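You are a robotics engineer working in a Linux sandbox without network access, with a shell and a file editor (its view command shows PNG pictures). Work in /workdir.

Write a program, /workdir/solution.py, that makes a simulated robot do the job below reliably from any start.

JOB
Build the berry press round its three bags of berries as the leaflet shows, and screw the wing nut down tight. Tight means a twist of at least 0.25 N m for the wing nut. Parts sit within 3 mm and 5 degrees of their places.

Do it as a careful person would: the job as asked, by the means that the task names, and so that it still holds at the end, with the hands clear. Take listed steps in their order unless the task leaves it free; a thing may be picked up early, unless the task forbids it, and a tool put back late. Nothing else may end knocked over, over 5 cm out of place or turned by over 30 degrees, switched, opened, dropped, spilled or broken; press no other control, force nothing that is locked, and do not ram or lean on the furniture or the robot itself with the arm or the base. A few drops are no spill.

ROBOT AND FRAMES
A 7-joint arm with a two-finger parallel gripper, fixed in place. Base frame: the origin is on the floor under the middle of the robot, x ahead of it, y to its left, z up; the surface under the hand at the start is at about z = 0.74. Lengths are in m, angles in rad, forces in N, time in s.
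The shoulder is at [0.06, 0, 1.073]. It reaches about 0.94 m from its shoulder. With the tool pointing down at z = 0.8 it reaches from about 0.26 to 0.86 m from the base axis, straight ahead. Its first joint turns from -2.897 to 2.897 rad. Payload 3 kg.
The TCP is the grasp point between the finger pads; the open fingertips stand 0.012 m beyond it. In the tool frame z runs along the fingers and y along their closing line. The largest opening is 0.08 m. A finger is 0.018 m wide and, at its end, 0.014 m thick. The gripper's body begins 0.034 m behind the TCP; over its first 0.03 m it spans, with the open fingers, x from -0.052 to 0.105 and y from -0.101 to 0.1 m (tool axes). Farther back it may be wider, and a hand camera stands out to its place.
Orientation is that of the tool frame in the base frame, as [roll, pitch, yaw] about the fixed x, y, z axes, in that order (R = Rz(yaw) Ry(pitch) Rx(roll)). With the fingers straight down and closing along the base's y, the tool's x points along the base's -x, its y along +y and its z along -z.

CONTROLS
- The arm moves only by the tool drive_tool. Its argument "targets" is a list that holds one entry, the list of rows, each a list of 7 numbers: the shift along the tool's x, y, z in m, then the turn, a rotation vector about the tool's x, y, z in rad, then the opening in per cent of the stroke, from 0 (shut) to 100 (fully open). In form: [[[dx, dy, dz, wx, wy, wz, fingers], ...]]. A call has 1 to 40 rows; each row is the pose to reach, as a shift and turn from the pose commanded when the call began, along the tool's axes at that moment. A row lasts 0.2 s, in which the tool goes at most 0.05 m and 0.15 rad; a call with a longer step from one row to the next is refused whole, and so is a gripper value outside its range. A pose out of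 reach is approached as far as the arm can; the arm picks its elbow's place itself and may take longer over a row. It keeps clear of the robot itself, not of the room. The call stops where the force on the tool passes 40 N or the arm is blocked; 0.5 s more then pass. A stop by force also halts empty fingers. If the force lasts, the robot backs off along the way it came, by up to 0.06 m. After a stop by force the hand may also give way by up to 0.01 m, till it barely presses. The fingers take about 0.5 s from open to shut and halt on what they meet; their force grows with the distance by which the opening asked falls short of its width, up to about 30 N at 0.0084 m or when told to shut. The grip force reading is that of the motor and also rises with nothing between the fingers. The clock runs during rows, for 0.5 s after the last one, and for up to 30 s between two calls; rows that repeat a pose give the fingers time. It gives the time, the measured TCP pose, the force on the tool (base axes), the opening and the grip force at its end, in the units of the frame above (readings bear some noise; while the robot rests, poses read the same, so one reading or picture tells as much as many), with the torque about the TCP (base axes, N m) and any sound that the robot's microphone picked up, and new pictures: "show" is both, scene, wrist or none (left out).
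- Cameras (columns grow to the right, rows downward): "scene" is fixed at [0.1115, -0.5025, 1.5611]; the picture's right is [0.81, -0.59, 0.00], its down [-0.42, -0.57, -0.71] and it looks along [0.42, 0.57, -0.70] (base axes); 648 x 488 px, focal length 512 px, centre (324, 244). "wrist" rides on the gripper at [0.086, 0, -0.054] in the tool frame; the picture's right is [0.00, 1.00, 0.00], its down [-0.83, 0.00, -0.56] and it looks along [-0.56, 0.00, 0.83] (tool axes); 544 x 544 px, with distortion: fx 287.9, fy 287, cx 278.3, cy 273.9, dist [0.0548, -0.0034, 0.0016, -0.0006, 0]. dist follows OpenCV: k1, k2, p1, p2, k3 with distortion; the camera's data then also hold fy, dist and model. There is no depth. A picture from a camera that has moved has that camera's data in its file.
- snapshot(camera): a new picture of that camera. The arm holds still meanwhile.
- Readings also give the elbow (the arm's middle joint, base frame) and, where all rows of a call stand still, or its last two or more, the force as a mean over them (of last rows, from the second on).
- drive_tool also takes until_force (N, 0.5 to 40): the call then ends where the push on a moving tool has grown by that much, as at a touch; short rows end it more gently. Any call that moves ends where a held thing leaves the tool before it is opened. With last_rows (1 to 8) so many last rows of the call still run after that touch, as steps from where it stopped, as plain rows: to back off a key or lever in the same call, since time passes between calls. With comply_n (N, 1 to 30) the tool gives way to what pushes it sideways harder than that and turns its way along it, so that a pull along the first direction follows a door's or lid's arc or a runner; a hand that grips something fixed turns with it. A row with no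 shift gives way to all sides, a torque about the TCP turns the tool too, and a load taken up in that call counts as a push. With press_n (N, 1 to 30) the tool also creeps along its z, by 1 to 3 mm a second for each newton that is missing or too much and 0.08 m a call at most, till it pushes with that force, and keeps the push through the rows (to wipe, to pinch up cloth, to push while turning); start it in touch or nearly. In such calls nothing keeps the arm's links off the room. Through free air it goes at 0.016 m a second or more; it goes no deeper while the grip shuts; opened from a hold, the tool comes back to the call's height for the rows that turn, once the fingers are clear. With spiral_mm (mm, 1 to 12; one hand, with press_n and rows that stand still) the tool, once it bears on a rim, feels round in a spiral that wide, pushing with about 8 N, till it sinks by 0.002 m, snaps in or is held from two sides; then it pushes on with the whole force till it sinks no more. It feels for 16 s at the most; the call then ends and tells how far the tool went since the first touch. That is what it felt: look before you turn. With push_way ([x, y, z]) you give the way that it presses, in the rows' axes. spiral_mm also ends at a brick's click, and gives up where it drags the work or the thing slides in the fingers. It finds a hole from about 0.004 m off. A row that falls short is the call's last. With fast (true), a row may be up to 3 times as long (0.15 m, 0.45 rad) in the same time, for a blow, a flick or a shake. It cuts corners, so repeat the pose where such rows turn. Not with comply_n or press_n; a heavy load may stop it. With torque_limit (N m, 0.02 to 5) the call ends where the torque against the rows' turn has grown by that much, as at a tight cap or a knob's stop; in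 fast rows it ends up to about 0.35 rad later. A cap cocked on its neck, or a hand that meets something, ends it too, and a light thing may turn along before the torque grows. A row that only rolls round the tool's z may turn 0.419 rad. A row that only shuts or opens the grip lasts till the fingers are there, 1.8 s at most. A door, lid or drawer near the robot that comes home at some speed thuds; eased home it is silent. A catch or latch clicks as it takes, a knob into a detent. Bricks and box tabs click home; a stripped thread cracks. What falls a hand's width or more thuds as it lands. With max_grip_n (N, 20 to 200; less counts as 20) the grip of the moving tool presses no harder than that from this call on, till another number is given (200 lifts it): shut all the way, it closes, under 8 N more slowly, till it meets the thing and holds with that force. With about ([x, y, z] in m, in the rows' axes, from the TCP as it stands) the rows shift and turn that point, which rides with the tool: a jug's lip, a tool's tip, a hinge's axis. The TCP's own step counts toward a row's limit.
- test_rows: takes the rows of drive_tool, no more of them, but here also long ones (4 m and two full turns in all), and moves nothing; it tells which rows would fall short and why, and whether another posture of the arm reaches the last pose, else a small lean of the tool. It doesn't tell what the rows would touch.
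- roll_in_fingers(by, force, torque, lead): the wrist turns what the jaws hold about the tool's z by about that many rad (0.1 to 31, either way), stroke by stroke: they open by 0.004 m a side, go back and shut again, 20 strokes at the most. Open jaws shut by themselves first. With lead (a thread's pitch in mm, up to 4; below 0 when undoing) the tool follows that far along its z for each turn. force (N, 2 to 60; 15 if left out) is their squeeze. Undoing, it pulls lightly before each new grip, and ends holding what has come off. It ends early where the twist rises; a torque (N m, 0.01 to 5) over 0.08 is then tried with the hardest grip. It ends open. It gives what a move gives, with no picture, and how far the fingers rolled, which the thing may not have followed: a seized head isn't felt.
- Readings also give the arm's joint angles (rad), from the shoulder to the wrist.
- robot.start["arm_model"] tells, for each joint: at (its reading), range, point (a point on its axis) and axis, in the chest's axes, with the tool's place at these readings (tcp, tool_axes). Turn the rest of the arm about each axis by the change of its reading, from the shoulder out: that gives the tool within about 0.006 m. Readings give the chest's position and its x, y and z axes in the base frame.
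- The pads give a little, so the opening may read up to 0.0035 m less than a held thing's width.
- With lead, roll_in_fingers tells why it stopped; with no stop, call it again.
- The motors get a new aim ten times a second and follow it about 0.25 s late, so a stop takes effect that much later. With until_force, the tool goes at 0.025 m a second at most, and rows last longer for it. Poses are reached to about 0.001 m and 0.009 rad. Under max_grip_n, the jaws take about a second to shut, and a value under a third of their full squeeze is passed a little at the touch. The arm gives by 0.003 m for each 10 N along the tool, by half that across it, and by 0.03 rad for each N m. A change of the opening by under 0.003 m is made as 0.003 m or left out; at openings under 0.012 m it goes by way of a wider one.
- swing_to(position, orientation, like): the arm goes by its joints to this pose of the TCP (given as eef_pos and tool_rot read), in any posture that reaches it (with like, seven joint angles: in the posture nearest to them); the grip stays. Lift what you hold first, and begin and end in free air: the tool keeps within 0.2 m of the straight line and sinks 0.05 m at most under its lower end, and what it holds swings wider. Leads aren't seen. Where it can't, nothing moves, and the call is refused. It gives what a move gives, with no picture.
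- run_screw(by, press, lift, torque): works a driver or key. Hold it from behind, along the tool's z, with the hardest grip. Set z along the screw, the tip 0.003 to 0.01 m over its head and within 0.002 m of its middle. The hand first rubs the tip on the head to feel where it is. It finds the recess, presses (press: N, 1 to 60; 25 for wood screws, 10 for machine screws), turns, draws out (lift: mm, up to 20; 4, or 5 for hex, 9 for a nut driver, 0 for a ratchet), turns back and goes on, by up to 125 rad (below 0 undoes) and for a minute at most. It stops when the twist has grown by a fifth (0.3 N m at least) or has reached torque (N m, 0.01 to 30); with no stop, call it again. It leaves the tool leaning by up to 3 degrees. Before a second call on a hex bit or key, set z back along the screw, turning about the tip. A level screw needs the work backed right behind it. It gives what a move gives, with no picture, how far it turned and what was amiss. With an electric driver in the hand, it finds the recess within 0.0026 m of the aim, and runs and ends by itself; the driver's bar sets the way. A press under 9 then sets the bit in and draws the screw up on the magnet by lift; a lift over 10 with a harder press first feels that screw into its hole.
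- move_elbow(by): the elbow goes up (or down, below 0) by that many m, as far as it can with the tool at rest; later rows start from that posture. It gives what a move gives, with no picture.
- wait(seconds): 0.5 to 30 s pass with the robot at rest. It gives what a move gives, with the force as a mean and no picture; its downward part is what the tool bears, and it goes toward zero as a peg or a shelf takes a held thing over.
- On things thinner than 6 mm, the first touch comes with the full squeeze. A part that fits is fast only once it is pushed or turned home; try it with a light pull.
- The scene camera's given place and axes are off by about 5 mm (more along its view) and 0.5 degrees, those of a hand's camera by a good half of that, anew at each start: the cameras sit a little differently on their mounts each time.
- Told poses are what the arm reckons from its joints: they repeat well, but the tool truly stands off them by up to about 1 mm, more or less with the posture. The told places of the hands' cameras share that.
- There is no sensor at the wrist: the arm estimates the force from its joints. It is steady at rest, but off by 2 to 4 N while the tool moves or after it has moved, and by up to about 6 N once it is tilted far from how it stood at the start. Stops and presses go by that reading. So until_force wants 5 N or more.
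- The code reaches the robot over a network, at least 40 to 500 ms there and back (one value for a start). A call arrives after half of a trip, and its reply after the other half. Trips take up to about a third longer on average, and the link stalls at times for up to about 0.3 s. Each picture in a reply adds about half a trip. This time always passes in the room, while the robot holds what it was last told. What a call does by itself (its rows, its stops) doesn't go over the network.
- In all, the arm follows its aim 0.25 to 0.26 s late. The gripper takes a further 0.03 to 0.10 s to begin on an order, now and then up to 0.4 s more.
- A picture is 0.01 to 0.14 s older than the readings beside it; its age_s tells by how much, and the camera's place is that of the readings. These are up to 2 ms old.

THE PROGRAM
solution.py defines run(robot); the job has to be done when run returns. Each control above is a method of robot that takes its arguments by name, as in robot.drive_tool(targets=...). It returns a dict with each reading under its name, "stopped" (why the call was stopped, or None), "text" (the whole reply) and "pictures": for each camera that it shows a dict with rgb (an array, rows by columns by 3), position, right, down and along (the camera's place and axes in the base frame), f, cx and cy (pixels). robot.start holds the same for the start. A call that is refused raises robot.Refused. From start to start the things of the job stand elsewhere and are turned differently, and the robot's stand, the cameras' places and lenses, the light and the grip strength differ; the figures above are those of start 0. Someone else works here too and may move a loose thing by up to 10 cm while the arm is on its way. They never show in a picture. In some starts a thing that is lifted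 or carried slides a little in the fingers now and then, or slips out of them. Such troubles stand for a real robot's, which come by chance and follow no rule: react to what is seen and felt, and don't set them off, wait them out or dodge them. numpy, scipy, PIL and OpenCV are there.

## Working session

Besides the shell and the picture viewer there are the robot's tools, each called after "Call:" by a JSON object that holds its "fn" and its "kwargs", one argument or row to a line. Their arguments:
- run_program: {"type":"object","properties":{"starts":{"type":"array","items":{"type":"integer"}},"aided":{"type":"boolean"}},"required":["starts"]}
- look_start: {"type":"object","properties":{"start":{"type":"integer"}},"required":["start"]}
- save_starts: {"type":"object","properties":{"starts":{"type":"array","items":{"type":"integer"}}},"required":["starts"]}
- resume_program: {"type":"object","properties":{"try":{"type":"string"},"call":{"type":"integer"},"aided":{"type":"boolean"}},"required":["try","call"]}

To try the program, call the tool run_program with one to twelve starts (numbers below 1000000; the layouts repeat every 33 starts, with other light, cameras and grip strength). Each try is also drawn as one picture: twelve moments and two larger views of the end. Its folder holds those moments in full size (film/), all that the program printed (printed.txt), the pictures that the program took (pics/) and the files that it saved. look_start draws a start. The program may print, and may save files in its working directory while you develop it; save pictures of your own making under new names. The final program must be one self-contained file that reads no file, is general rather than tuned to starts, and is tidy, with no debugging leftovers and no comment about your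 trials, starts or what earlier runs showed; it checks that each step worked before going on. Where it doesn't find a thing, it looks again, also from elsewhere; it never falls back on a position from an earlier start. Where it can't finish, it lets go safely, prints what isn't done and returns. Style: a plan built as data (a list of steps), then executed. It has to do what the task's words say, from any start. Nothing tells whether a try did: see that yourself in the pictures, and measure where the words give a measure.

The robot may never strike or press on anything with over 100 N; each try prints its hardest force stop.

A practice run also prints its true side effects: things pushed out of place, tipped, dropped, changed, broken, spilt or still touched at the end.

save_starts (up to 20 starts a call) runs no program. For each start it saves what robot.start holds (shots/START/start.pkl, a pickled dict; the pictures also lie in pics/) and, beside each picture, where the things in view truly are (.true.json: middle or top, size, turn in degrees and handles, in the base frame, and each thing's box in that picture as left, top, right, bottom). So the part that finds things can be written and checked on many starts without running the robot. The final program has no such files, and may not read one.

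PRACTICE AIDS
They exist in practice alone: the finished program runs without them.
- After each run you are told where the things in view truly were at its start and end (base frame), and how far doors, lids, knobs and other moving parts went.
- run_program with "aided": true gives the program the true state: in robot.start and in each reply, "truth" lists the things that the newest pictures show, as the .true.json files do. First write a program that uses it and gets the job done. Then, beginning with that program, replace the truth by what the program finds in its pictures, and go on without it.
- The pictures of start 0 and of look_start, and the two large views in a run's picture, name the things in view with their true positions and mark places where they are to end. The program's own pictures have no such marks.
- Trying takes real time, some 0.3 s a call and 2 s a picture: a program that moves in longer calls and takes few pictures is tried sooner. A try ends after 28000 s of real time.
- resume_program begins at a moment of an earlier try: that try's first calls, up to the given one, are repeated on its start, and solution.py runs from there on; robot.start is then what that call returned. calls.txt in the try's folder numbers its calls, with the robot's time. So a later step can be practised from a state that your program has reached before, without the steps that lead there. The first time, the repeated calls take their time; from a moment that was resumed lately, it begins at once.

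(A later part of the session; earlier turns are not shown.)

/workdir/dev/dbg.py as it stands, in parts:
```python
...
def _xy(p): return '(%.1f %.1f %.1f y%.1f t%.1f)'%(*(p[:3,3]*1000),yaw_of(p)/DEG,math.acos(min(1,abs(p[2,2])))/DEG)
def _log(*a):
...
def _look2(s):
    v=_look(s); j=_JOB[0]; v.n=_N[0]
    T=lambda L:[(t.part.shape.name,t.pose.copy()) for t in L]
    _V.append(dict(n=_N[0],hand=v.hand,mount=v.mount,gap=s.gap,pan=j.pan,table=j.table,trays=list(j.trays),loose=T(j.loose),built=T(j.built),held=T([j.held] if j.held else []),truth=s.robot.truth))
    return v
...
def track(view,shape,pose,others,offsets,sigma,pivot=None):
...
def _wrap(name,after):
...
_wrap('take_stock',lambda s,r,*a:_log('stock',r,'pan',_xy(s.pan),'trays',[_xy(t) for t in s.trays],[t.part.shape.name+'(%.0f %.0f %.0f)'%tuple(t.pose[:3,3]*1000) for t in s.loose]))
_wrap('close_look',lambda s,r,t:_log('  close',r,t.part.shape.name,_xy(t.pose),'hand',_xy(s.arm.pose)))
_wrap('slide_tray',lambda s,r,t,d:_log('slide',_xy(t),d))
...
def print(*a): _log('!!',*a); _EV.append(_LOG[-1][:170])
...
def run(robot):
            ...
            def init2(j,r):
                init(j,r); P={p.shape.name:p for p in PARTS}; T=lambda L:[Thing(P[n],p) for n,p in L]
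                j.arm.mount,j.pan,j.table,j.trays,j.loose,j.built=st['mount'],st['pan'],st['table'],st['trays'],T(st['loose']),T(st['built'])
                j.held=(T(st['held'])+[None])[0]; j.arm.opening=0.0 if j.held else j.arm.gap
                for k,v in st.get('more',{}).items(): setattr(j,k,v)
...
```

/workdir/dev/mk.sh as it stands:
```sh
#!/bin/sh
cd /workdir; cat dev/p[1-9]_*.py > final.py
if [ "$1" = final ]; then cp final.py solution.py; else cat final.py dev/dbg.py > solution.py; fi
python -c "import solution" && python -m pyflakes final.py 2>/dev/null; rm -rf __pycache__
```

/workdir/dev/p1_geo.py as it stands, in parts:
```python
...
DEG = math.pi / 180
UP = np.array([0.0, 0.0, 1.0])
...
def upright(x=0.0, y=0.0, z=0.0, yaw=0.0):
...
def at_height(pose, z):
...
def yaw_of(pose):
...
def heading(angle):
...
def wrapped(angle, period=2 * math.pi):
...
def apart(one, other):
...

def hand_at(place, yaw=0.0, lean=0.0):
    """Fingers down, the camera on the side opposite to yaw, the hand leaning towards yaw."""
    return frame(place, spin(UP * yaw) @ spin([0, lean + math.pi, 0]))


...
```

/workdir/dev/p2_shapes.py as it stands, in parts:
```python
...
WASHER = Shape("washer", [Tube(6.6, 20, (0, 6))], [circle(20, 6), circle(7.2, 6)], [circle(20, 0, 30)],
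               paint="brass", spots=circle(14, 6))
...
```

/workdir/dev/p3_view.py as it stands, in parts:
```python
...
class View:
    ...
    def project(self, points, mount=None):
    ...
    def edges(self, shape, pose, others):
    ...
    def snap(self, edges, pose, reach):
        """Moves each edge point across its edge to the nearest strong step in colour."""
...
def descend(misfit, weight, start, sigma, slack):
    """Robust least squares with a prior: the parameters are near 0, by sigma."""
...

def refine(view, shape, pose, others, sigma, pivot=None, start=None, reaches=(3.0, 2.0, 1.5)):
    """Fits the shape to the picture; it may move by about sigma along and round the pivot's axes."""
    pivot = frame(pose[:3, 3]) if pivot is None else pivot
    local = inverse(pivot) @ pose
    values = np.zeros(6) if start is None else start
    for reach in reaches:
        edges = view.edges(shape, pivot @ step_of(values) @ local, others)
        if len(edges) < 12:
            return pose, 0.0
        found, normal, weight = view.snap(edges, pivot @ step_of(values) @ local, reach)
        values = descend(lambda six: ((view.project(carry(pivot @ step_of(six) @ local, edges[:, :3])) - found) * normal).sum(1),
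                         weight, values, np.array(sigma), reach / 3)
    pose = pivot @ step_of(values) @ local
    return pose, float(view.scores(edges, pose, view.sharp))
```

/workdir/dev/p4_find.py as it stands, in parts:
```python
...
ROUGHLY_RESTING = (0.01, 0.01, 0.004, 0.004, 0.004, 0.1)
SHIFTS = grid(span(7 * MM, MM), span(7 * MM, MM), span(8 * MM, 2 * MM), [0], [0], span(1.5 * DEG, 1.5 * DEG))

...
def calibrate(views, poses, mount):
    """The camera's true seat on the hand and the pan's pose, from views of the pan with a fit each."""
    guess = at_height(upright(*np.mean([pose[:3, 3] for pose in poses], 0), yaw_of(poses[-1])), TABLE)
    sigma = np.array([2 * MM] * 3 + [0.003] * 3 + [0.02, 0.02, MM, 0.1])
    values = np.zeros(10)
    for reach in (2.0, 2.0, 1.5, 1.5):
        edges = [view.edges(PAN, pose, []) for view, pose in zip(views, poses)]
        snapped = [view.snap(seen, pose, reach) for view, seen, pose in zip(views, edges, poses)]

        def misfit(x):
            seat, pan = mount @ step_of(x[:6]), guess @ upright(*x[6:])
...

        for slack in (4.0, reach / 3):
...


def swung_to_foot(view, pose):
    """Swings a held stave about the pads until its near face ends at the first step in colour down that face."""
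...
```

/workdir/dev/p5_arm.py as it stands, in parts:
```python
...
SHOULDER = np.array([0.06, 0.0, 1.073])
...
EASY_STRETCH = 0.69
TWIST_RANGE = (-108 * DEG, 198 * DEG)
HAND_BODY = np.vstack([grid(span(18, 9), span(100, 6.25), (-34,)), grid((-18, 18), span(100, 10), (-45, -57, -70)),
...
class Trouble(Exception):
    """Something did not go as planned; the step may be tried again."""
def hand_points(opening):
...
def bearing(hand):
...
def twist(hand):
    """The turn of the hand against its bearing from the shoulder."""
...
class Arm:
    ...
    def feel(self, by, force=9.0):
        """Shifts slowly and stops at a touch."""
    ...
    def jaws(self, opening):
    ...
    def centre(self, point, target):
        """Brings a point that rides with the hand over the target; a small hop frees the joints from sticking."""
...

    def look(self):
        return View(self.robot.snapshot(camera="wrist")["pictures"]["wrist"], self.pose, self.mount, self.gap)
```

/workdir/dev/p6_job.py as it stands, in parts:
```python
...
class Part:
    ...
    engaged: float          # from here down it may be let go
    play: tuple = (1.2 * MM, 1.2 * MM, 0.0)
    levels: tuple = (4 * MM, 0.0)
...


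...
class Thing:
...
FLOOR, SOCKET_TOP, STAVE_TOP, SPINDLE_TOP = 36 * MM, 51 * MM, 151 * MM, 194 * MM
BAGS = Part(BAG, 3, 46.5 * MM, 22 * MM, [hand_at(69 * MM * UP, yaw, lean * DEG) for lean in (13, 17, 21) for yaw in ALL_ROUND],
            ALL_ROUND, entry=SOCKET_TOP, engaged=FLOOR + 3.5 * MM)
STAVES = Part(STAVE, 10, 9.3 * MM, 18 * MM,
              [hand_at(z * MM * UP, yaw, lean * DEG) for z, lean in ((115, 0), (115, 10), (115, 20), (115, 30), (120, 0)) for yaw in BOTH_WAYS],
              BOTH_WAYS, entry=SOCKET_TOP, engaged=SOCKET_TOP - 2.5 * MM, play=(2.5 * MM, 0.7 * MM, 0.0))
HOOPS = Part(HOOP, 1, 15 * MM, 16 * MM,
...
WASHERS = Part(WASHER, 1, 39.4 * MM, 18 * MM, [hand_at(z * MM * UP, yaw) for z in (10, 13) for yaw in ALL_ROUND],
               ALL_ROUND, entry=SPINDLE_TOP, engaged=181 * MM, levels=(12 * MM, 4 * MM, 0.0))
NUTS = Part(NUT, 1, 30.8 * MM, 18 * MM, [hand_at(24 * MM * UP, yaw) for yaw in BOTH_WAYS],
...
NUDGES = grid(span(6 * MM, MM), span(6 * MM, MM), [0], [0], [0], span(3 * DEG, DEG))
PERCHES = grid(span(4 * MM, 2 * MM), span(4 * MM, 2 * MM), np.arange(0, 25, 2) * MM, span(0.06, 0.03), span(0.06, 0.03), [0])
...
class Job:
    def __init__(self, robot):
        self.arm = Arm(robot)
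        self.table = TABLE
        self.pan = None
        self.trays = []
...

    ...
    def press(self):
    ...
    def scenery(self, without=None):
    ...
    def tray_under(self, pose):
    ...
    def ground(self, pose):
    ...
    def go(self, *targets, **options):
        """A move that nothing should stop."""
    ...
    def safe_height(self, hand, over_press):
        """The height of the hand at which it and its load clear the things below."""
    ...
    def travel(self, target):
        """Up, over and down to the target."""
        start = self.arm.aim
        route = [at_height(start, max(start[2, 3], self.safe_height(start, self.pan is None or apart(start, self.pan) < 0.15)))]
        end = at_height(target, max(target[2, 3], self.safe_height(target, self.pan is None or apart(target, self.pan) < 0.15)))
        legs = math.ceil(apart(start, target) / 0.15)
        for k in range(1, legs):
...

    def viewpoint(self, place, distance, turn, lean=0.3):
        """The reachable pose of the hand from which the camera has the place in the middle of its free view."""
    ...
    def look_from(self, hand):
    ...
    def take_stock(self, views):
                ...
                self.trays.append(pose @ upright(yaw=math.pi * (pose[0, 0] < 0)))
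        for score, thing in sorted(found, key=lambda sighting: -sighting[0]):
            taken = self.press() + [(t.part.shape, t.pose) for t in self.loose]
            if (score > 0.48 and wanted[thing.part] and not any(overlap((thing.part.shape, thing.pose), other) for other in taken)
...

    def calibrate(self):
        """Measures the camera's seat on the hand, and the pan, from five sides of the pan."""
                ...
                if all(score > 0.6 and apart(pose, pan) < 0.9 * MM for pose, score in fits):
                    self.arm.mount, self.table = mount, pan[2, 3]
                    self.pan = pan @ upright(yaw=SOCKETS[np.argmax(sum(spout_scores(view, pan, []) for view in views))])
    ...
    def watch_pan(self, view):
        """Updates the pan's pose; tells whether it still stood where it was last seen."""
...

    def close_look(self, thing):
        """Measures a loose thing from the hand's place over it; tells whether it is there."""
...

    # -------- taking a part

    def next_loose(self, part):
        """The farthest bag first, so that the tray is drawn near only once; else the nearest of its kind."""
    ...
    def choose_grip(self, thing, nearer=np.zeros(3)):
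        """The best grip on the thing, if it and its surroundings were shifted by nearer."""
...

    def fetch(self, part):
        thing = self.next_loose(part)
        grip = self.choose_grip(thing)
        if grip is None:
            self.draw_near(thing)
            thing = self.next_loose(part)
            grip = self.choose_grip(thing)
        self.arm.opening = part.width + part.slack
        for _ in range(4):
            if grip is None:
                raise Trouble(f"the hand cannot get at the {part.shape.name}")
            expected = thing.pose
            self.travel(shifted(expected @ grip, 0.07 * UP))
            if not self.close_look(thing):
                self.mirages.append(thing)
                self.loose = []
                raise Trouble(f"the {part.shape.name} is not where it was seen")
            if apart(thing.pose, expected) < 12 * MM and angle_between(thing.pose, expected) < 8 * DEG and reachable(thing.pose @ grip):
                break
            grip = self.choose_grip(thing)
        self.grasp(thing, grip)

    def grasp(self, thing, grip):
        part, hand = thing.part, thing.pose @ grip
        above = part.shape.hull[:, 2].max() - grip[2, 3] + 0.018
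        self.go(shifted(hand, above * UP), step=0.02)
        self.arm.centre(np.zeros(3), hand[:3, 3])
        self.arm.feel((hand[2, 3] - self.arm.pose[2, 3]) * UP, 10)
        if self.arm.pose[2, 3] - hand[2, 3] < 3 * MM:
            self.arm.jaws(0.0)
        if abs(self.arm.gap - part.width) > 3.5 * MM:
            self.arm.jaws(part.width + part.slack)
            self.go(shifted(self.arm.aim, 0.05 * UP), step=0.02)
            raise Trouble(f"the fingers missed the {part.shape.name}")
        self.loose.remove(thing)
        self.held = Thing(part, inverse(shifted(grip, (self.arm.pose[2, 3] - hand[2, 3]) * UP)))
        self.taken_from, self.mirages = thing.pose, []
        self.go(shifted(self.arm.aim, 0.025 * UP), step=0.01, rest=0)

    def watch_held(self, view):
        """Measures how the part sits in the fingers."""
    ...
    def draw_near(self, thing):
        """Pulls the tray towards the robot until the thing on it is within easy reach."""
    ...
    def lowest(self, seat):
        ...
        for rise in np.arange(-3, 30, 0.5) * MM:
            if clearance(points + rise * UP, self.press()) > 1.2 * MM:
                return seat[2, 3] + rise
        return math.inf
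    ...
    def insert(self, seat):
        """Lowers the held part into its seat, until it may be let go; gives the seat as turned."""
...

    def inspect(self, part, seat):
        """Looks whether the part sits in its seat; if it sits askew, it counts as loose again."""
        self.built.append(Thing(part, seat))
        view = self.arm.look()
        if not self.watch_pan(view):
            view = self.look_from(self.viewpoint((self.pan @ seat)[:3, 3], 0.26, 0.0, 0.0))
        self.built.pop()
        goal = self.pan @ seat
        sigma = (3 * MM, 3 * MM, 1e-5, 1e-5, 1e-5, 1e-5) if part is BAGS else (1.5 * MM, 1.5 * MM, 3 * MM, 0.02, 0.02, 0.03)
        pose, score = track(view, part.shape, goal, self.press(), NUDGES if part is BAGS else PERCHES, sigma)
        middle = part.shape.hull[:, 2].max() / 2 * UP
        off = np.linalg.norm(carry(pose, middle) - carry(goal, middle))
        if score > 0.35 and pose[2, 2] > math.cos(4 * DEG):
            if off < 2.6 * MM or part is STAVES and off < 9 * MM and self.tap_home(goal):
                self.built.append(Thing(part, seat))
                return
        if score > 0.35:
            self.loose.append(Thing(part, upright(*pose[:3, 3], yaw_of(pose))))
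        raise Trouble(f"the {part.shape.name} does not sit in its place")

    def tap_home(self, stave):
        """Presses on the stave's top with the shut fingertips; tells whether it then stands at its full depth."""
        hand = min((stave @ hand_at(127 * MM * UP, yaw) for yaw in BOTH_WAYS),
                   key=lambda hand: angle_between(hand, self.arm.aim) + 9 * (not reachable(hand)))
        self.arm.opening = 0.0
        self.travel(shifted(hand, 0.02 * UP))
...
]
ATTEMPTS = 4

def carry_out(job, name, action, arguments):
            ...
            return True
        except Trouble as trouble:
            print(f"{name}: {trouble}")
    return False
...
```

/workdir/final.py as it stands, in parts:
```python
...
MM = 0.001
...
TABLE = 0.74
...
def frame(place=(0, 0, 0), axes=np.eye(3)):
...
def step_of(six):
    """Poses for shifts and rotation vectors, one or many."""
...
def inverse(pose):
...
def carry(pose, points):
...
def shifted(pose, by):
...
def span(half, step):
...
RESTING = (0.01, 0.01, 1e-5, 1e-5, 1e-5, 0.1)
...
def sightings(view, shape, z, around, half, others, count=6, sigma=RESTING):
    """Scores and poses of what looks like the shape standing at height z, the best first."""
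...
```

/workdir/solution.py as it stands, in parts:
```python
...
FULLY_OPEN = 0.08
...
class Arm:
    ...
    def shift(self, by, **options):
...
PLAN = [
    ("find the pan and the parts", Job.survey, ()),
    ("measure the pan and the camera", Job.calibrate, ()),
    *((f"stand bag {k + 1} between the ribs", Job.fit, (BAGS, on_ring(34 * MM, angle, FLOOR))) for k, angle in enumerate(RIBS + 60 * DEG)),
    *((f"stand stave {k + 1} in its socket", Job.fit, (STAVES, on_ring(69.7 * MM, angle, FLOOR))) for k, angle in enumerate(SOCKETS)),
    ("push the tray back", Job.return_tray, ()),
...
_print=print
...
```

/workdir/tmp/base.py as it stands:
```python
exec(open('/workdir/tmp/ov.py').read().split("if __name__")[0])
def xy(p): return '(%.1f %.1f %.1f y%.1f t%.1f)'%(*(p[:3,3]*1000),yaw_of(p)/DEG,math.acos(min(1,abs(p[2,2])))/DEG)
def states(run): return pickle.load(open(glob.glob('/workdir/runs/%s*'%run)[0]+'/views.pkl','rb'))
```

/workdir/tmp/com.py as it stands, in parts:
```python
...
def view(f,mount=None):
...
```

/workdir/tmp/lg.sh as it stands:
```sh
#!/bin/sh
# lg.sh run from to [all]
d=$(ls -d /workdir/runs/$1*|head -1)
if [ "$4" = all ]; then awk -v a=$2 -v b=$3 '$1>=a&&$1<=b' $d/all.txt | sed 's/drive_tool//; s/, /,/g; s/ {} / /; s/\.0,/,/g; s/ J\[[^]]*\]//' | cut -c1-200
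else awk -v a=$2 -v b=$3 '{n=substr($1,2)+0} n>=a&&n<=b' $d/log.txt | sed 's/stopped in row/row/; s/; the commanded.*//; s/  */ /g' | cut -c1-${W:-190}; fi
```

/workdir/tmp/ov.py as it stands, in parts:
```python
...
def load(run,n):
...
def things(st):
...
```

```bash
cd /workdir; for s in 11 12 20; do echo == $s; grep -n "passed its limit" runs/022_start$s/log.txt | cut -c1-200; done; tmp/lg.sh 022_start12 260 268 all | cut -c1-150;  W=150 tmp/lg.sh 022_start12 260 268; cat > tmp/c3.py <<'E'
exec(open('/workdir/tmp/base.py').read())
for r,n in (('022_start11',302),('022_start20',304)):
    v,st=load(r,n); T=things(st); w=[p for s,p in T if s is WASHER][0]; oth=[t for t in T if t[0] is not WASHER]; print(xy(w),xy(v.hand))
    for z in (12,8,4,0): print(z,['%.2f %s'%(s,xy(p)) for s,p in sightings(v,WASHER,st['table']+z*MM,w[:3,3],0.02,oth,3)])
E
python tmp/c3.py; python tmp/ov.py 022_start11 tmp/m.png 302 302r
```

```text
== 11
156:[253 464s]   stop {'until_force': 9.0} [0.4926, 0.1756, 0.9008] F [1.1, -0.9, -2.6] T [0.23, 0.23, 0.08] gap 0.0095 stopped in row 6: the force on the tool passed its limit at 45 N (the readings a
== 12
168:[266 582s]   stop {} [0.4962, -0.1498, 0.7724] F [1.6, 2.4, -0.5] T [0.09, 0.21, -0.1] gap 0.0456 stopped in row 1: the force on the tool passed its limit at 40 N (the readings are from after the 
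== 20
121:[189 405s]   stop {'until_force': 9.0} [0.5426, 0.2747, 0.8999] F [0.6, -0.7, -1.2] T [-0.04, 0.04, -0.12] gap 0.0092 stopped in row 7: the force on the tool passed its limit at 40 N (the readings
260 571.9  n8 last[-0.1,1.6,-85,0,0,0,33.8] -> [571.9,103.5,984.9] rpy[-0.9,0.1,50.7] F[1.5,-0.1,0.1] T[0.2,0.14,-0.09] gap 0.0267 j7 -0.69 
262 576.5  n13 last[243.9,-104.6,141.3,1,0.4,-32.5,77.2] -> [497,-149.6,841.3] rpy[0.1,0.2,83.4] F[1.1,-1,1.2] T[0.27,0.05,-0.21] gap 0.0616 j7 -1.80 
264 579.0  n4 last[0.5,0.6,52.2,-0,0,-0,77.2] -> [496.3,-150,789.6] rpy[0.1,0.2,83.4] F[2.5,-0.7,1.1] T[0.15,0.26,-0.08] gap 0.0616 j7 -1.80 
265 581.5  n8 last[0,0,18.2,0,-0,0,77.2] {'until_force': 10} -> [496.5,-150.1,771.1] rpy[0.1,0.2,83.4] F[1.9,-0.3,1.9] T[0.14,0.21,0.06] gap 0.0616 j7
266 582.6  n2 last[0,0,0,0,0,0,0.0] -> [496.2,-149.8,772.4] rpy[0.2,0.3,83.4] F[1.6,2.4,-0.5] T[0.09,0.21,-0.1] gap 0.0456 j7 -1.80 stopped in row 1: 
267 584.2  n3 last[-0.1,-0.1,-25,-0,0,0,0.0] -> [496,-149.8,796.0] rpy[0,0.4,83.4] F[1.8,0.2,-1.6] T[0.09,0.2,-0.08] gap 0.0457 j7 -1.80 
268 588.1  n15 last[-249.7,-105.9,-183.4,-0.2,0.3,-6.6,0.0] -> [630.3,85.1,980.9] rpy[-0.2,0,90.1] F[1.2,-0.6,-0.1] T[0.2,0.1,-0.13] gap 0.0457 j7 -1.
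[261 572s] track pan 0.71 n 290 [ 0.1 0. -0. ] [0. 0. 0.]
[261 572s] track hoop 0.92 n 304 [ 0.6 0.2 -0.4] [0. 0.1 0. ]
[261 572s] STEP lay the board on the bags
[263 576s] close True board (492.3 -179.7 744.2 y83.3 t0.0) hand (497.0 -149.6 841.3 y-96.6 t0.2)
[266 582s] stop {} [0.4962, -0.1498, 0.7724] F [1.6, 2.4, -0.5] T [0.09, 0.21, -0.1] gap 0.0456 row 1: the force on the tool passed its limit at 40 N 
(557.9 -272.4 752.0 y-0.0 t0.0) (558.9 -272.3 832.6 y-69.9 t0.1)
12 ['0.86 (557.9 -272.5 752.0 y0.0 t0.0)', '0.30 (545.2 -277.2 752.0 y-0.0 t0.0)', '0.29 (546.9 -280.0 752.0 y0.0 t0.0)']
8 ['0.86 (557.1 -270.4 748.0 y-0.0 t0.0)', '0.30 (544.2 -274.1 748.0 y-0.0 t0.0)', '0.23 (554.2 -283.4 748.0 y0.0 t0.0)']
4 ['0.88 (556.8 -268.4 744.0 y-0.0 t0.0)', '0.33 (543.7 -274.4 744.0 y-0.0 t0.0)', '0.22 (557.3 -281.6 744.0 y0.0 t0.0)']
0 ['0.76 (555.9 -266.6 740.0 y-0.0 t0.0)', '0.23 (549.5 -278.2 740.0 y0.0 t0.0)', '0.22 (556.1 -279.3 740.0 y0.0 t0.0)']
(359.8 64.2 743.6 y-0.0 t0.0) (359.5 64.4 823.9 y-49.8 t0.2)
12 ['0.32 (359.6 61.1 751.6 y0.0 t0.0)', '0.20 (347.3 60.7 751.6 y-0.0 t0.0)']
8 ['0.32 (358.0 61.8 747.6 y0.0 t0.0)', '0.19 (345.7 63.4 747.6 y-0.0 t0.0)']
4 ['0.34 (354.7 70.3 743.6 y-0.0 t0.0)', '0.31 (357.1 64.1 743.6 y0.0 t0.0)']
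0 ['0.33 (353.3 72.0 739.6 y-0.0 t0.0)', '0.31 (356.5 65.7 739.6 y0.0 t0.0)']
```

```bash
cd /workdir; W=130 tmp/lg.sh 022_start9 134 186 | grep -v "track pan"; W=130 tmp/lg.sh 022_start9 444 470 | grep -v "track pan" | cut -c1-130;  tmp/lg.sh 022_start10 44 52 | cut -c1-150; tmp/lg.sh 022_start19 252 262 | cut -c1-150
```

```text
[136 316s] track stave held 0.77 n 76 [-0.3 0.8 0. ] [ 0.4 -1. 0.1]
[136 316s] held (1.1 -0.1 114.8 y180.0 t1.0)
[142 325s] in (-0.4 0.9 9.8 y-0.2 t0.6) F [-1.3, 0.0, 7.1]
[145 329s] track stave 0.79 n 121 [-2.1 -0.4 2.3] [-0.7 0.7 0. ]
[148 336s] tap False (598.4 31.5 774.7 y-61.1 t0.0)
[148 336s] !! stand stave 2 in its socket: the stave does not sit in its place
[150 338s] close True stave (597.9 32.2 777.0 y-60.9 t0.0) hand (596.8 31.3 967.3 y118.7 t0.0)
[156 346s] track stave held 0.71 n 73 [-0.6 0.6 1.6] [ 0.6 -0.2 0.6]
[156 346s] held (-0.0 -1.2 125.0 y-178.8 t1.3)
[162 353s] stop {'until_force': 9.0} [0.5969, 0.0334, 0.8997] F [-0.8, -1.1, 2.9] T [0.28, -0.17, -0.06] gap 0.0087 row 11: touch
[162 356s] in (-0.5 0.3 -0.0 y-0.1 t0.1) F [-0.8, -1.1, 2.9]
[165 360s] track stave 0.77 n 121 [-2. -0.6 2.5] [-0.8 0.6 0.8]
[168 366s] tap False (598.2 31.5 774.7 y-61.1 t0.0)
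[168 366s] !! stand stave 2 in its socket: the stave does not sit in its place
[170 368s] close True stave (597.0 32.7 777.2 y-59.8 t0.0) hand (596.3 30.9 967.5 y119.4 t0.2)
[176 377s] track stave held 0.77 n 78 [-1.3 0.8 2.2] [ 0.2 -0.6 0. ]
[176 377s] held (-0.8 0.3 125.2 y-180.0 t0.5)
[180 382s] stop {'until_force': 9.0} [0.5981, 0.0326, 0.8999] F [-1.4, 0.0, 0.6] T [0.16, -0.19, 0.08] gap 0.0087 row 11: touch
[180 385s] in (-0.0 1.0 -0.0 y-0.3 t0.1) F [-1.4, 0.0, 0.6]
[183 388s] track stave 0.73 n 101 [-1.2 -0.3 0.7] [-0.3 0.2 -0.1]
[183 388s] STEP stand stave 3 in its socket
[185 392s] close True stave (574.5 360.9 742.7 y-0.7 t0.0) hand (577.6 361.9 929.0 y-178.6 t0.1)
[445 815s] track board 0.83 n 295 [0.6 0.5 0.2] [-0.1 -0.2 0.2]
[445 815s] STEP put the block on the board
[447 820s] close True block (690.0 -334.3 742.7 y0.0 t0.0) hand (693.5 -334.9 838.1 y-100.0 t0.3)
[452 828s] !! put the block on the board: the fingers missed the block
[454 831s] close False block (690.0 -334.3 742.7 y0.0 t0.0) hand (690.5 -333.9 836.9 y-100.0 t0.1)
[454 831s] !! put the block on the board: the block is not where it was seen
[460 842s] stock True pan (658.5 64.6 738.7 y173.4 t0.0) trays ['(647.8 354.8 738.7 y-1.1 t0.0)', '(618.4 -244.8 738.7 y0.1 t0.0)'
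[462 854s] close True block (692.4 -285.1 742.7 y0.0 t0.0) hand (693.5 -285.6 836.7 y-10.1 t0.0)
[468 865s] track block held 0.73 n 86 [ 0.2 0.8 -0.5] [-0.3 0.1 0. ]
[468 865s] held (0.2 0.9 24.7 y-10.0 t0.3)
[470 873s] in (0.3 0.1 0.5 y-0.1 t0.3) F [-1.3, 0.2, 9.3]
[44 107s] close True bag (729.5 413.9 743.5 y-0.0 t0.0) hand (735.0 415.1 883.3 y-30.0 t13.0)
[48 114s] stop {} [0.73, 0.4137, 0.8375] F [1.8, 0.6, -1.3] T [-0.1, 0.18, -0.03] gap 0.0 row 3: the held thing left the tool
[48 115s] !! stand bag 2 between the ribs: the bag slipped out of the fingers
[50 117s] close True bag (729.7 413.4 743.5 y-0.0 t0.0) hand (729.5 414.1 882.0 y-30.0 t12.9)
[253 474s] close True hoop (620.1 -93.2 744.5 y0.0 t0.0) hand (563.9 -46.1 837.1 y-130.3 t0.1)
[257 480s] stop {} [0.5631, -0.0453, 0.7929] F [0.9, -0.9, 0.1] T [-0.05, 0.08, -0.01] gap 0.0 row 3: the held thing left the tool
[257 481s] !! put the hoop over the staves: the hoop slipped out of the fingers
[259 483s] close True hoop (618.5 -90.1 744.5 y0.0 t0.0) hand (563.3 -45.6 837.5 y-129.7 t0.1)
```

```bash
cd /workdir; grep -n "left the tool" runs/02[12]_start*/log.txt | cut -c1-150; n=$(grep "left the tool" runs/021_start3/log.txt | head -1 | sed 's/^\[//; s/ .*//'); tmp/lg.sh 021_start3 $((n-6)) $((n+2)) all | cut -c1-150;  W=150 tmp/lg.sh 021_start3 $((n-6)) $((n+30)) | grep -v "track pan"; python - <<'E'
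import pickle
V=pickle.load(open('/workdir/runs/021_start3/views.pkl','rb')); print([v['n'] for v in V][-30:])
E
grep -n "not where\|missed" runs/022_start1[12]/log.txt
```

```text
runs/021_start3/log.txt:104:[266 575s]   stop {} [0.5154, 0.4949, 1.0062] F [0.1, 1.5, -0.8] T [-0.16, -0.14, -0.07] gap 0.0 stopped in row 5: the hel
runs/021_start6/log.txt:38:[95 247s]   stop {} [0.4538, 0.4338, 0.8831] F [3.6, -0.1, -1.4] T [0.23, 0.39, 0.15] gap 0.0 stopped in row 3: the held th
runs/021_start6/log.txt:94:[230 554s]   stop {} [0.4497, 0.5347, 0.8833] F [1.9, -1.1, 0.6] T [0.21, 0.2, 0.01] gap 0.0 stopped in row 3: the held thi
runs/022_start10/log.txt:44:[48 114s]   stop {} [0.73, 0.4137, 0.8375] F [1.8, 0.6, -1.3] T [-0.1, 0.18, -0.03] gap 0.0 stopped in row 3: the held thi
runs/022_start19/log.txt:155:[257 480s]   stop {} [0.5631, -0.0453, 0.7929] F [0.9, -0.9, 0.1] T [-0.05, 0.08, -0.01] gap 0.0 stopped in row 3: the he
260 567.9  n11 last[77.1,179.9,56.1,0.4,-0,-7.2,34.1] -> [512.7,505.9,928.9] rpy[0.1,0.2,5.5] F[1.1,0.8,1.3] T[-0.02,0.05,0.08] gap 0.0271 j7 0.98 
262 569.9  n4 last[-0.4,0.2,52,-0,0,0.6,34.1] -> [513.1,506,876.9] rpy[0.2,0.1,5.1] F[0.5,-0.5,1.2] T[0.18,-0.03,-0.15] gap 0.0271 j7 1.01 
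263 572.2  n8 last[0,0,17.9,0,-0,0,34.1] {'until_force': 10} -> [513.1,506.5,859.1] rpy[0.2,0.1,5.1] F[0.6,1.9,1.3] T[-0.01,-0.05,0.19] gap 0.0271 j7 
264 573.5  n2 last[0,0,0,0,0,0,0.0] -> [513.3,506.5,859.2] rpy[0.2,0.1,5.1] F[0.7,1.9,1.4] T[0,-0.05,0.19] gap 0.0091 j7 1.02 
265 574.8  n3 last[0,0,-25,0,-0,0,0.0] -> [513.1,506.4,883.5] rpy[0.2,0.1,5.1] F[1.2,0.8,-2.3] T[0.07,-0.04,0.0] gap 0.0091 j7 1.00 
266 576.5  n13 last[-15.1,-196.7,-185.1,-0,-0,-29.2,0.0] -> [515.4,494.9,1006.2] rpy[0.1,-0.1,6.6] F[0.1,1.5,-0.8] T[-0.16,-0.14,-0.07] gap 0.0000 j7 
267 577.6  n2 last[0.1,-0.1,-33.8,0,0,0,34.1] -> [515.6,494.8,1039.9] rpy[0.1,-0.1,6.6] F[0.2,-1.2,0.9] T[0.25,0.05,-0.08] gap 0.0269 j7 0.88 
[261 568s] close True stave (512.6 506.0 744.0 y5.0 t0.0) hand (512.7 505.9 928.9 y-174.5 t0.2)
[266 575s] stop {} [0.5154, 0.4949, 1.0062] F [0.1, 1.5, -0.8] T [-0.16, -0.14, -0.07] gap 0.0 row 5: the held thing left the tool
[266 576s] !! stand stave 5 in its socket: the stave slipped out of the fingers
[266 576s] !! stand stave 5 in its socket: the hand cannot get at the stave
[266 576s] !! stand stave 5 in its socket: the hand cannot get at the stave
[266 576s] !! stand stave 5 in its socket: the hand cannot get at the stave
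[266 576s] !! stand stave 5 in its socket: the hand cannot get at the stave
[266 576s] !! stand stave 5 in its socket: the hand cannot get at the stave
[266 576s] STEP let go
[267 578s] !! Not done: stand stave 5 in its socket; stand stave 6 in its socket; stand stave 7 in its socket; stand stave 8 in its socket; stand stav
[157, 164, 171, 176, 181, 187, 189, 191, 193, 202, 204, 210, 218, 220, 222, 224, 226, 228, 230, 232, 234, 236, 238, 240, 242, 244, 253, 255, 259, 261]
runs/022_start11/log.txt:70:[90 185s] !! stand stave 2 in its socket: the stave is not where it was seen
runs/022_start12/log.txt:101:[136 307s] !! stand stave 5 in its socket: the stave is not where it was seen
```

```bash
cd /workdir; grep -h -B3 -A2 "not where" runs/022_start1[12]/log.txt | grep -v "track pan" | cut -c1-520; grep -h "stock" runs/022_start1[12]/log.txt | head -3 | cut -c1-600;  grep -h "stock" runs/022_start20/log.txt | cut -c1-600; for s in 9 10 11 12 13 14 15 16 17 18 19 20; do echo -n "$s:$(grep -c 'stock False' runs/022_start$s/log.txt)/$(grep -c 'stock' runs/022_start$s/log.txt) "; done
```

```text
[88 182s] tap True (494.4 131.4 776.1 y-69.4 t0.0)
[88 182s] STEP stand stave 2 in its socket
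[90 185s]   close False stave (533.5 362.3 744.0 y112.7 t0.0) hand (533.5 362.3 928.8 y-67.6 t0.2)
[90 185s] !! stand stave 2 in its socket: the stave is not where it was seen
[96 196s] stock True pan (559.7 155.9 740.1 y-159.4 t0.0) trays ['(563.8 -177.0 740.0 y1.7 t0.0)', '(572.0 477.6 740.0 y2.9 t0.0)'] ['hoop(632 -130 744)', 'washer(558 -272 752)', 'block(643 -267 744)', 'board(470 -118 744)', 'stave(586 424 744)', 'stave(501 420 744)', 'stave(498 470 744)', 'stave(589 373 744)', 'nut(473 -255 744)', 'stave(496 520 744)', 'stave(581 524 744)', 'stave(584 474 744)', 'stave(494 569 744)', 'stave(579 574 744)']
[98 211s]   close True stave (501.1 418.6 744.0 y3.0 t0.0) hand (501.1 419.8 928.5 y4.2 t0.2)
--
[134 303s]   track stave  0.90 n 124 [-0.5 -0.5  2.4] [-0.  -0.2 -0.6]
[134 303s] STEP stand stave 5 in its socket
[136 307s]   close False stave (526.3 449.9 744.0 y-1.1 t0.0) hand (526.4 450.5 928.9 y179.1 t0.1)
[136 307s] !! stand stave 5 in its socket: the stave is not where it was seen
[142 324s] stock True pan (629.4 55.0 740.2 y0.2 t0.0) trays ['(574.9 -251.2 740.2 y-6.7 t0.0)', '(596.7 401.1 740.2 y-0.8 t0.0)'] ['hoop(649 -215 744)', 'washer(556 -345 752)', 'block(640 -352 744)', 'stave(608 350 744)', 'board(493 -179 744)', 'stave(608 400 744)', 'nut(473 -315 744)', 'stave(609 451 744)', 'stave(610 501 744)', 'stave(522 302 744)', 'stave(525 502 744)']
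[144 339s]   close True stave (522.3 302.2 744.2 y-0.5 t0.0) hand (522.1 302.7 929.6 y-1.3 t0.0)
[6 14s] stock True pan (559.5 156.7 740.0 y-159.1 t0.5) trays ['(563.2 -179.3 740.0 y1.8 t0.0)', '(573.7 477.3 740.0 y3.5 t0.0)'] ['hoop(631 -132 744)', 'washer(558 -274 752)', 'block(643 -268 744)', 'board(472 -117 744)', 'stave(587 423 744)', 'stave(505 369 744)', 'stave(503 419 744)', 'stave(590 373 744)', 'nut(473 -256 744)', 'stave(501 468 744)', 'stave(496 567 744)', 'bag(675 567 744)', 'bag(685 385 744)', 'stave(498 518 744)', 'stave(583 522 744)', 'stave(530 409 744)', 'stave(533 362 744)', 'bag(679 477 744)']
[96 196s] stock True pan (559.7 155.9 740.1 y-159.4 t0.0) trays ['(563.8 -177.0 740.0 y1.7 t0.0)', '(572.0 477.6 740.0 y2.9 t0.0)'] ['hoop(632 -130 744)', 'washer(558 -272 752)', 'block(643 -267 744)', 'board(470 -118 744)', 'stave(586 424 744)', 'stave(501 420 744)', 'stave(498 470 744)', 'stave(589 373 744)', 'nut(473 -255 744)', 'stave(496 520 744)', 'stave(581 524 744)', 'stave(584 474 744)', 'stave(494 569 744)', 'stave(579 574 744)']
[6 14s] stock True pan (553.4 77.7 740.0 y110.7 t0.1) trays ['(576.0 -252.4 740.0 y-6.6 t0.0)', '(600.3 398.7 740.0 y-0.8 t0.0)'] ['hoop(650 -219 744)', 'washer(555 -352 744)', 'block(641 -357 744)', 'stave(525 399 744)', 'board(492 -184 744)', 'stave(611 348 744)', 'stave(525 349 744)', 'stave(526 450 744)', 'stave(609 298 744)', 'stave(611 398 744)', 'nut(473 -320 744)', 'stave(612 449 744)', 'bag(704 307 744)', 'bag(705 398 744)', 'stave(614 499 744)', 'stave(527 500 744)', 'stave(541 428 744)', 'bag(708 488 744)']
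[6 14s] stock True pan (587.1 225.0 740.0 y-86.1 t0.0) trays ['(561.5 -130.2 740.0 y7.0 t0.0)', '(591.9 511.8 740.0 y-1.1 t0.0)'] ['hoop(625 -77 744)', 'washer(565 -226 752)', 'block(649 -212 744)', 'nut(478 -216 744)', 'board(465 -79 744)', 'stave(604 558 744)', 'stave(514 411 744)', 'stave(516 461 744)', 'stave(601 458 744)', 'stave(599 408 744)', 'stave(517 511 744)', 'bag(700 594 744)', 'stave(521 611 744)', 'bag(694 415 744)', 'bag(697 505 744)', 'stave(519 561 744)', 'stave(606 608 744)', 'stave(602 508 744)']
[29 86s] stock True pan (587.3 221.7 739.6 y-86.0 t0.0) trays ['(560.9 -133.3 739.6 y6.9 t0.0)', '(554.1 511.2 739.6 y-2.0 t0.0)'] ['hoop(625 -80 744)', 'block(648 -215 744)', 'board(465 -83 744)', 'nut(477 -219 744)', 'stave(479 460 744)', 'stave(563 406 744)', 'stave(478 409 744)', 'stave(568 557 744)', 'stave(481 510 744)', 'stave(564 457 744)', 'bag(659 414 744)', 'bag(665 593 744)', 'stave(483 560 744)', 'stave(566 507 744)', 'bag(661 503 744)', 'stave(486 610 744)', 'stave(571 606 744)', 'washer(360 64 744)']
[310 663s] stock False pan (587.3 221.7 739.6 y-86.0 t0.0) trays ['(560.9 -132.8 739.6 y6.9 t0.0)', '(586.1 506.1 739.6 y-1.5 t0.0)'] ['nut(478 -219 744)']
[326 702s] stock True pan (587.3 221.7 739.6 y-86.0 t0.0) trays ['(561.9 -131.7 739.6 y7.0 t0.0)', '(584.7 506.5 739.6 y-1.8 t0.0)'] ['washer(566 -227 744)', 'nut(478 -219 744)']
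9:0/5 10:0/1 11:0/2 12:0/2 13:0/1 14:0/1 15:26/52 16:0/1 17:0/41 18:0/1 19:0/2 20:1/4 
```

```bash
cd /workdir; cat > dev/ed.py <<'E'
def sub(f,*pairs):
    f='/workdir/dev/'+f; s=open(f).read()
    for a,b in pairs:
        assert s.count(a)==1,(f,a,s.count(a)); s=s.replace(a,b)
    open(f,'w').write(s)
def cut(f,start,end,new):
    f='/workdir/dev/'+f; s=open(f).read(); assert s.count(start)==1,(start,s.count(start)); a=s.index(start); b=s.index(end,a+1) if end else len(s)
    open(f,'w').write(s[:a]+new+s[b:])
E
python - <<'E'
import sys,re; sys.path.insert(0,'dev')
from ed import *
# table is fixed
s=open('dev/p6_job.py').read()
s=s.replace("        self.table = TABLE\n","").replace("self.arm.mount, self.table = mount, pan[2, 3]","self.arm.mount = mount").replace("self.table","TABLE")
open('dev/p6_job.py','w').write(s)
sub('p4_find.py',("[0.02, 0.02, MM, 0.1]","[0.02, 0.02, 1e-6, 0.1]"))
sub('dbg.py',("table=j.table,","table=TABLE,"),("j.arm.mount,j.pan,j.table,j.trays","j.arm.mount,j.pan,_,j.trays"))
# refine on several views
cut('p3_view.py','def refine(',None,'''def refine(views, shape, pose, others, sigma, pivot=None, start=None, reaches=(3.0, 2.0, 1.5)):
    """Fits the shape to the pictures; it may move by about sigma along and round the pivot's axes."""
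    pivot = frame(pose[:3, 3]) if pivot is None else pivot
    local = inverse(pivot) @ pose
    values = np.zeros(6) if start is None else start
    for reach in reaches:
        now = pivot @ step_of(values) @ local
        seen = [(view, view.edges(shape, now, others)) for view in views]
        if min(len(edges) for _, edges in seen) < 12:
            return pose, 0.0
        found, normal, weight = map(np.concatenate, zip(*(view.snap(edges, now, reach) for view, edges in seen)))

        def misfit(six):
            moved = pivot @ step_of(six) @ local
            return ((np.vstack([view.project(carry(moved, edges[:, :3])) for view, edges in seen]) - found) * normal).sum(1)

        values = descend(misfit, weight, values, np.array(sigma), reach / 3)
    pose = pivot @ step_of(values) @ local
    return pose, float(np.mean([view.scores(edges, pose, view.sharp) for view, edges in seen]))


''')
for f in ('p4_find.py','p6_job.py'):
    s=open('dev/'+f).read().replace('refine(view,','refine([view],'); open('dev/'+f,'w').write(s)
sub('p4_find.py',('def swung_to_foot(','''def triangulate(views, shape, pose, others):
    """Fits a shape, as sighted in the last view, to all views: at any height and a little tilted."""
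    middle = carry(pose, shape.top[:, :3].mean(0))
    ray = (views[-1].eye - middle) / np.linalg.norm(views[-1].eye - middle)
    poses = np.array([shifted(pose, ray * nearer) for nearer in span(16 * MM, MM)])
    scores = sum(view.scores(view.edges(shape, pose, others), poses, view.soft + view.sharp) for view in views)
    pose = poses[np.argmax(scores)]
    pivot = frame(carry(pose, shape.top[:, :3].mean(0)))
    return refine(views, shape, pose, others, ANYHOW, pivot, reaches=(4.0, 3.0, 2.0, 1.5))[::-1]


def swung_to_foot('''),('SHIFTS = ','ANYHOW = (0.01, 0.01, 0.01, 0.1, 0.1, 0.1)\nSHIFTS = '))
E
dev/mk.sh; tail -c 300 dev/p3_view.py | cat -A | tail -4; head -3 dev/p4_find.py; tail -3 dev/p4_find.py | cat -A | cut -c1-60; head -2 dev/p5_arm.py
```

```text
    pose = pivot @ step_of(values) @ local$
    return pose, float(np.mean([view.scores(edges, pose, view.sharp) for view, edges in seen]))$
$
$
# ---------------------------------------------------------------- finding parts

RESTING = (0.01, 0.01, 1e-5, 1e-5, 1e-5, 0.1)
    return poses[first + np.argmax(steps[first:first + 12])]
$
$
# ---------------------------------------------------------------- the arm
```

```bash
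cd /workdir; python - <<'E'
import sys,re; sys.path.insert(0,'dev')
from ed import *
sub('p1_geo.py',('def hand_at(','''def tilt_of(pose):
    return math.acos(min(1.0, pose[2, 2]))


def turned_like(pose, other, period):
    """The pose, turned about its axis as near to the other as its symmetry allows."""
    turn = yaw_of(inverse(pose) @ other)
    return pose @ upright(yaw=turn - (wrapped(turn, period) if period else 0.0))


def hand_at('''))
sub('p5_arm.py',("TWIST_RANGE = (-108 * DEG, 198 * DEG)","TWIST_RANGE = (-104 * DEG, 186 * DEG)"),
("    def look(self):",'''    def contorted(self):
        """Whether the upper arm has rolled so far that the elbow would swing out sideways."""
        return abs(self.reading["joint angles"][2]) > 0.9

    def unwind(self, hand):
        """Swings to the pose with the elbow up."""
        try:
            self.reading = self.robot.swing_to(position=hand[:3, 3].tolist(),
                                               orientation=Rotation.from_matrix(hand[:3, :3]).as_euler("xyz").tolist(),
                                               like=[bearing(hand), 0.2, 0.0, 1.8, 0.0, 1.1, -twist(hand)])
        except self.robot.Refused:
            return
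        self.aim = self.pose

    def look(self):'''))
sub('p6_job.py',
("for z, lean in ((115, 0), (115, 10), (115, 20), (115, 30), (120, 0))","for z, lean in ((117, 0), (116, 10), (115, 20), (115, 30), (121, 0))"),
("self.press()) > 1.2 * MM:\n                return seat","self.press()) > part.room:\n                return seat"),
("    play: tuple","    room: float = 1.2 * MM  # kept between the hand and the press\n    play: tuple"),
("engaged=SOCKET_TOP - 2.5 * MM, play","engaged=SOCKET_TOP - 2.5 * MM, room=2.7 * MM, play"),
("engaged=181 * MM","engaged=186 * MM"),
('''        """Up, over and down to the target."""
''','''        """Up, over and down to the target."""
        if self.arm.contorted():
            self.go(at_height(self.arm.aim, max(self.arm.aim[2, 3], self.safe_height(self.arm.aim, True) + 0.06)))
            self.arm.unwind(hand_at(SHOULDER + 0.5 * heading(bearing(self.arm.aim)) + 0.08 * UP, bearing(self.arm.aim)))
'''),
("ATTEMPTS = 4","ATTEMPTS = 8"),
("        except Trouble as trouble:\n","        except (Trouble, ValueError, cv2.error) as trouble:\n"),
("""        for score, thing in sorted(found, key=lambda sighting: -sighting[0]):
""","""        for score, thing in sorted(found, key=lambda sighting: -sighting[0] - self.likelihood(sighting[1])):
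"""),
("    def calibrate(self):",'''    def likelihood(self, thing):
        """Parts mostly stand on a tray, and staves in line with it."""
        tray = self.tray_under(thing.pose)
        if tray is None:
            return -0.2
        return 0.2 * (thing.part is STAVES and abs(wrapped(yaw_of(thing.pose) - yaw_of(tray), math.pi)) < 5 * DEG)

    def calibrate(self):'''))
cut('p6_job.py','    def close_look(self, thing):','    # -------- taking a part','''    def close_look(self, thing, hand):
        """Measures a loose thing from two places over the hand's grip on it; tells whether it is there."""
        part, others = thing.part, self.scenery(thing)
        aside = min((shifted(hand, side * hand[:3, 1] + 0.1 * UP) for side in (-0.045, 0.045)), key=stretch)
        views = [self.look_from(aside), self.look_from(shifted(hand, 0.07 * UP))]
        levels = {round(z, 3) for z in (thing.pose[2, 3], self.ground(thing.pose))}
        found = [triangulate(views, part.shape, pose, others)
                 for z in levels for _, pose in sightings(views[1], part.shape, z, thing.pose[:3, 3], 0.025, others, 2)]
        score, pose = max(found, key=lambda sighting: sighting[0], default=(0.0, None))
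        if score < 0.45:
            return False
        if tilt_of(pose) < 3 * DEG:
            z = self.ground(pose) if pose[2, 3] < self.ground(pose) + 3 * MM else pose[2, 3]
            pose, _ = refine(views, part.shape, upright(*pose[:2, 3], z, yaw_of(pose)), others, RESTING)
        thing.pose = turned_like(pose, thing.pose, part.shape.period)
        return True

''')
cut('p6_job.py','    def fetch(self, part):','    def watch_held(','''    def fetch(self, part):
        thing = self.next_loose(part)
        grip = self.choose_grip(thing)
        if grip is None:
            self.draw_near(thing)
            thing = self.next_loose(part)
            grip = self.choose_grip(thing)
        self.arm.opening = part.width + part.slack
        for _ in range(4):
            if grip is None:
                break
            expected = thing.pose
            if not self.close_look(thing, expected @ grip):
                self.mirages.append(thing)
                self.loose = []
                raise Trouble(f"the {part.shape.name} is not where it was seen")
            grip = self.choose_grip(thing)
            if grip is not None and apart(thing.pose, expected) < 15 * MM:
                return self.grasp(thing, grip)
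        self.loose = []
        raise Trouble(f"the hand cannot get at the {part.shape.name}")

    def grasp(self, thing, grip):
        part, hand = thing.part, thing.pose @ grip
        above = carry(thing.pose, part.shape.hull)[:, 2].max() - carry(hand, hand_points(0.0))[:, 2].min() + 6 * MM
        self.go(at_height(hand, self.arm.aim[2, 3]), shifted(hand, above * UP), step=0.02)
        self.arm.centre(np.zeros(3), hand[:3, 3])
        if apart(self.arm.pose, hand) < 3 * MM:
            self.arm.feel((hand[2, 3] - self.arm.pose[2, 3]) * UP, 10)
        if self.arm.pose[2, 3] - hand[2, 3] < 3 * MM:
            self.arm.jaws(0.0)
        if abs(self.arm.gap - part.width) > 3.5 * MM:
            self.arm.jaws(part.width + part.slack)
            self.go(shifted(self.arm.aim, 0.05 * UP), step=0.02)
            raise Trouble(f"the fingers missed the {part.shape.name}")
        self.loose.remove(thing)
        self.held = Thing(part, inverse(at_height(hand, self.arm.pose[2, 3])) @ thing.pose)
        self.taken_from, self.mirages = thing.pose, []
        self.go(shifted(self.arm.aim, 0.025 * UP), step=0.01, rest=0)

''')
cut('p6_job.py','    def inspect(self, part, seat):','    def tap_home(','''    def inspect(self, part, seat):
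        """Looks whether the part sits in its seat; if it sits askew, it counts as loose again."""
        sigma = (3 * MM, 3 * MM, 1e-5, 1e-5, 1e-5, 1e-5) if part is BAGS else (1.5 * MM, 1.5 * MM, 3 * MM, 0.02, 0.02, 0.03)
        middle = part.shape.hull[:, 2].max() / 2 * UP
        for turn in (None, 0.0, 120 * DEG):
            if turn is not None:
                self.travel(self.viewpoint(carry(self.pan @ seat, 2 * middle), 0.2, turn, 0.0))
            view = self.arm.look()
            self.built.append(Thing(part, seat))
            try:
                still = self.watch_pan(view)
            finally:
                self.built.pop()
            goal = self.pan @ seat
            pose, score = track(view, part.shape, goal, self.press(), NUDGES if part is BAGS else PERCHES, sigma)
            if still and score > 0.35:
                off = np.linalg.norm(carry(pose, middle) - carry(goal, middle)) + (tilt_of(pose) > 4 * DEG)
                if off < 2.6 * MM or part is STAVES and off < 9 * MM and self.tap_home(goal):
                    self.built.append(Thing(part, seat))
                    return
                self.loose.append(Thing(part, pose))
                break
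        raise Trouble(f"the {part.shape.name} does not sit in its place")

''')
sub('dbg.py',("_wrap('close_look',lambda s,r,t:","""_tri=triangulate
def triangulate(views,shape,pose,others):
    s,p=_tri(views,shape,pose,others); _log('  tri',shape.name,'%.2f'%s,_xy(p)); return s,p
_wrap('close_look',lambda s,r,t,h:"""))
E
dev/mk.sh; grep -n "def next_loose" -A12 dev/p6_job.py
```

```text
303:    def next_loose(self, part):
304-        """The farthest bag first, so that the tray is drawn near only once; else the nearest of its kind."""
305-        if not any(thing.part is part for thing in self.loose):
306-            self.survey()
307-        things = sorted((thing for thing in self.loose if thing.part is part), key=lambda thing: apart(thing.pose, frame(SHOULDER)))
308-        if not things:
309-            raise Trouble(f"no {part.shape.name} is to be seen")
310-        return things[-1 if part is BAGS else 0]
311-
312-    def choose_grip(self, thing, nearer=np.zeros(3)):
313-        """The best grip on the thing, if it and its surroundings were shifted by nearer."""
314-        part = thing.part
315-        things = [(shape, shifted(pose, nearer)) for shape, pose in self.scenery(thing)]
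```

```bash
cd /workdir; cat > tmp/x1.py <<'E'

def _drop(job,part,h,side):
    job.fetch(part)
    a=job.arm; a.shift(h*UP,step=0.045,rest=0)
    if side: a.shift(np.array([0,-side,0.0]),step=0.02,rest=0)
    a.jaws(part.width+0.02); job.held=None
    a.robot.wait(seconds=1.0)
def _photos(job):
    job.arm.opening=FULLY_OPEN
    job.look_from(job.viewpoint(np.array([0.6,0.42,TABLE]),0.45,160*DEG))
    T=job.arm.robot.truth; _log('truth',T)
    import re
    for t in T:
        m=t.get('middle') or t.get('top')
        if ('stave' in t['name'] and m[2]<0.797) or ('bag' in t['name'] and m[2]<0.78):
            _print(t)
            for turn in (0,90*DEG): job.look_from(job.viewpoint(np.array(m),0.21,turn,0.0)); _print(_N[0])
PLAN[2:]=[('d1',_drop,(BAGS,0.09,0.01)),('d2',_drop,(STAVES,0.03,0)),('d3',_drop,(STAVES,0.07,0)),('d4',_drop,(STAVES,0.11,0.012)),('d5',_drop,(STAVES,0.11,0.03)),('ph',_photos,())]
E
dev/mk.sh; cat tmp/x1.py >> solution.py; cat shots/3/pics/000_wrist.true.json | head -c 600
```

```text
{"time_s": 0.0, "things": [{"name": "berry press pan", "centre": [0.598, 0.248, 0.837], "size": [0.208, 0.235, 0.194], "yaw": 70.0, "tilt": 0, "foot_top_z": [0.74, 0.934], "box": [458, 123, 560, 291]}, {"name": "muslin berry bag", "centre": [0.67, 0.66, 0.783], "size": [0.048, 0.047, 0.078], "yaw": -85.0, "tilt": 0, "foot_top_z": [0.744, 0.822]}, {"name": "muslin berry bag", "centre": [0.678, 0.57, 0.783], "size": [0.048, 0.047, 0.078], "yaw": -85.0, "tilt": 0, "foot_top_z": [0.744, 0.822]}, {"name": "muslin berry bag", "centre": [0.686, 0.481, 0.783], "size": [0.048, 0.047, 0.078], "yaw": -85
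```

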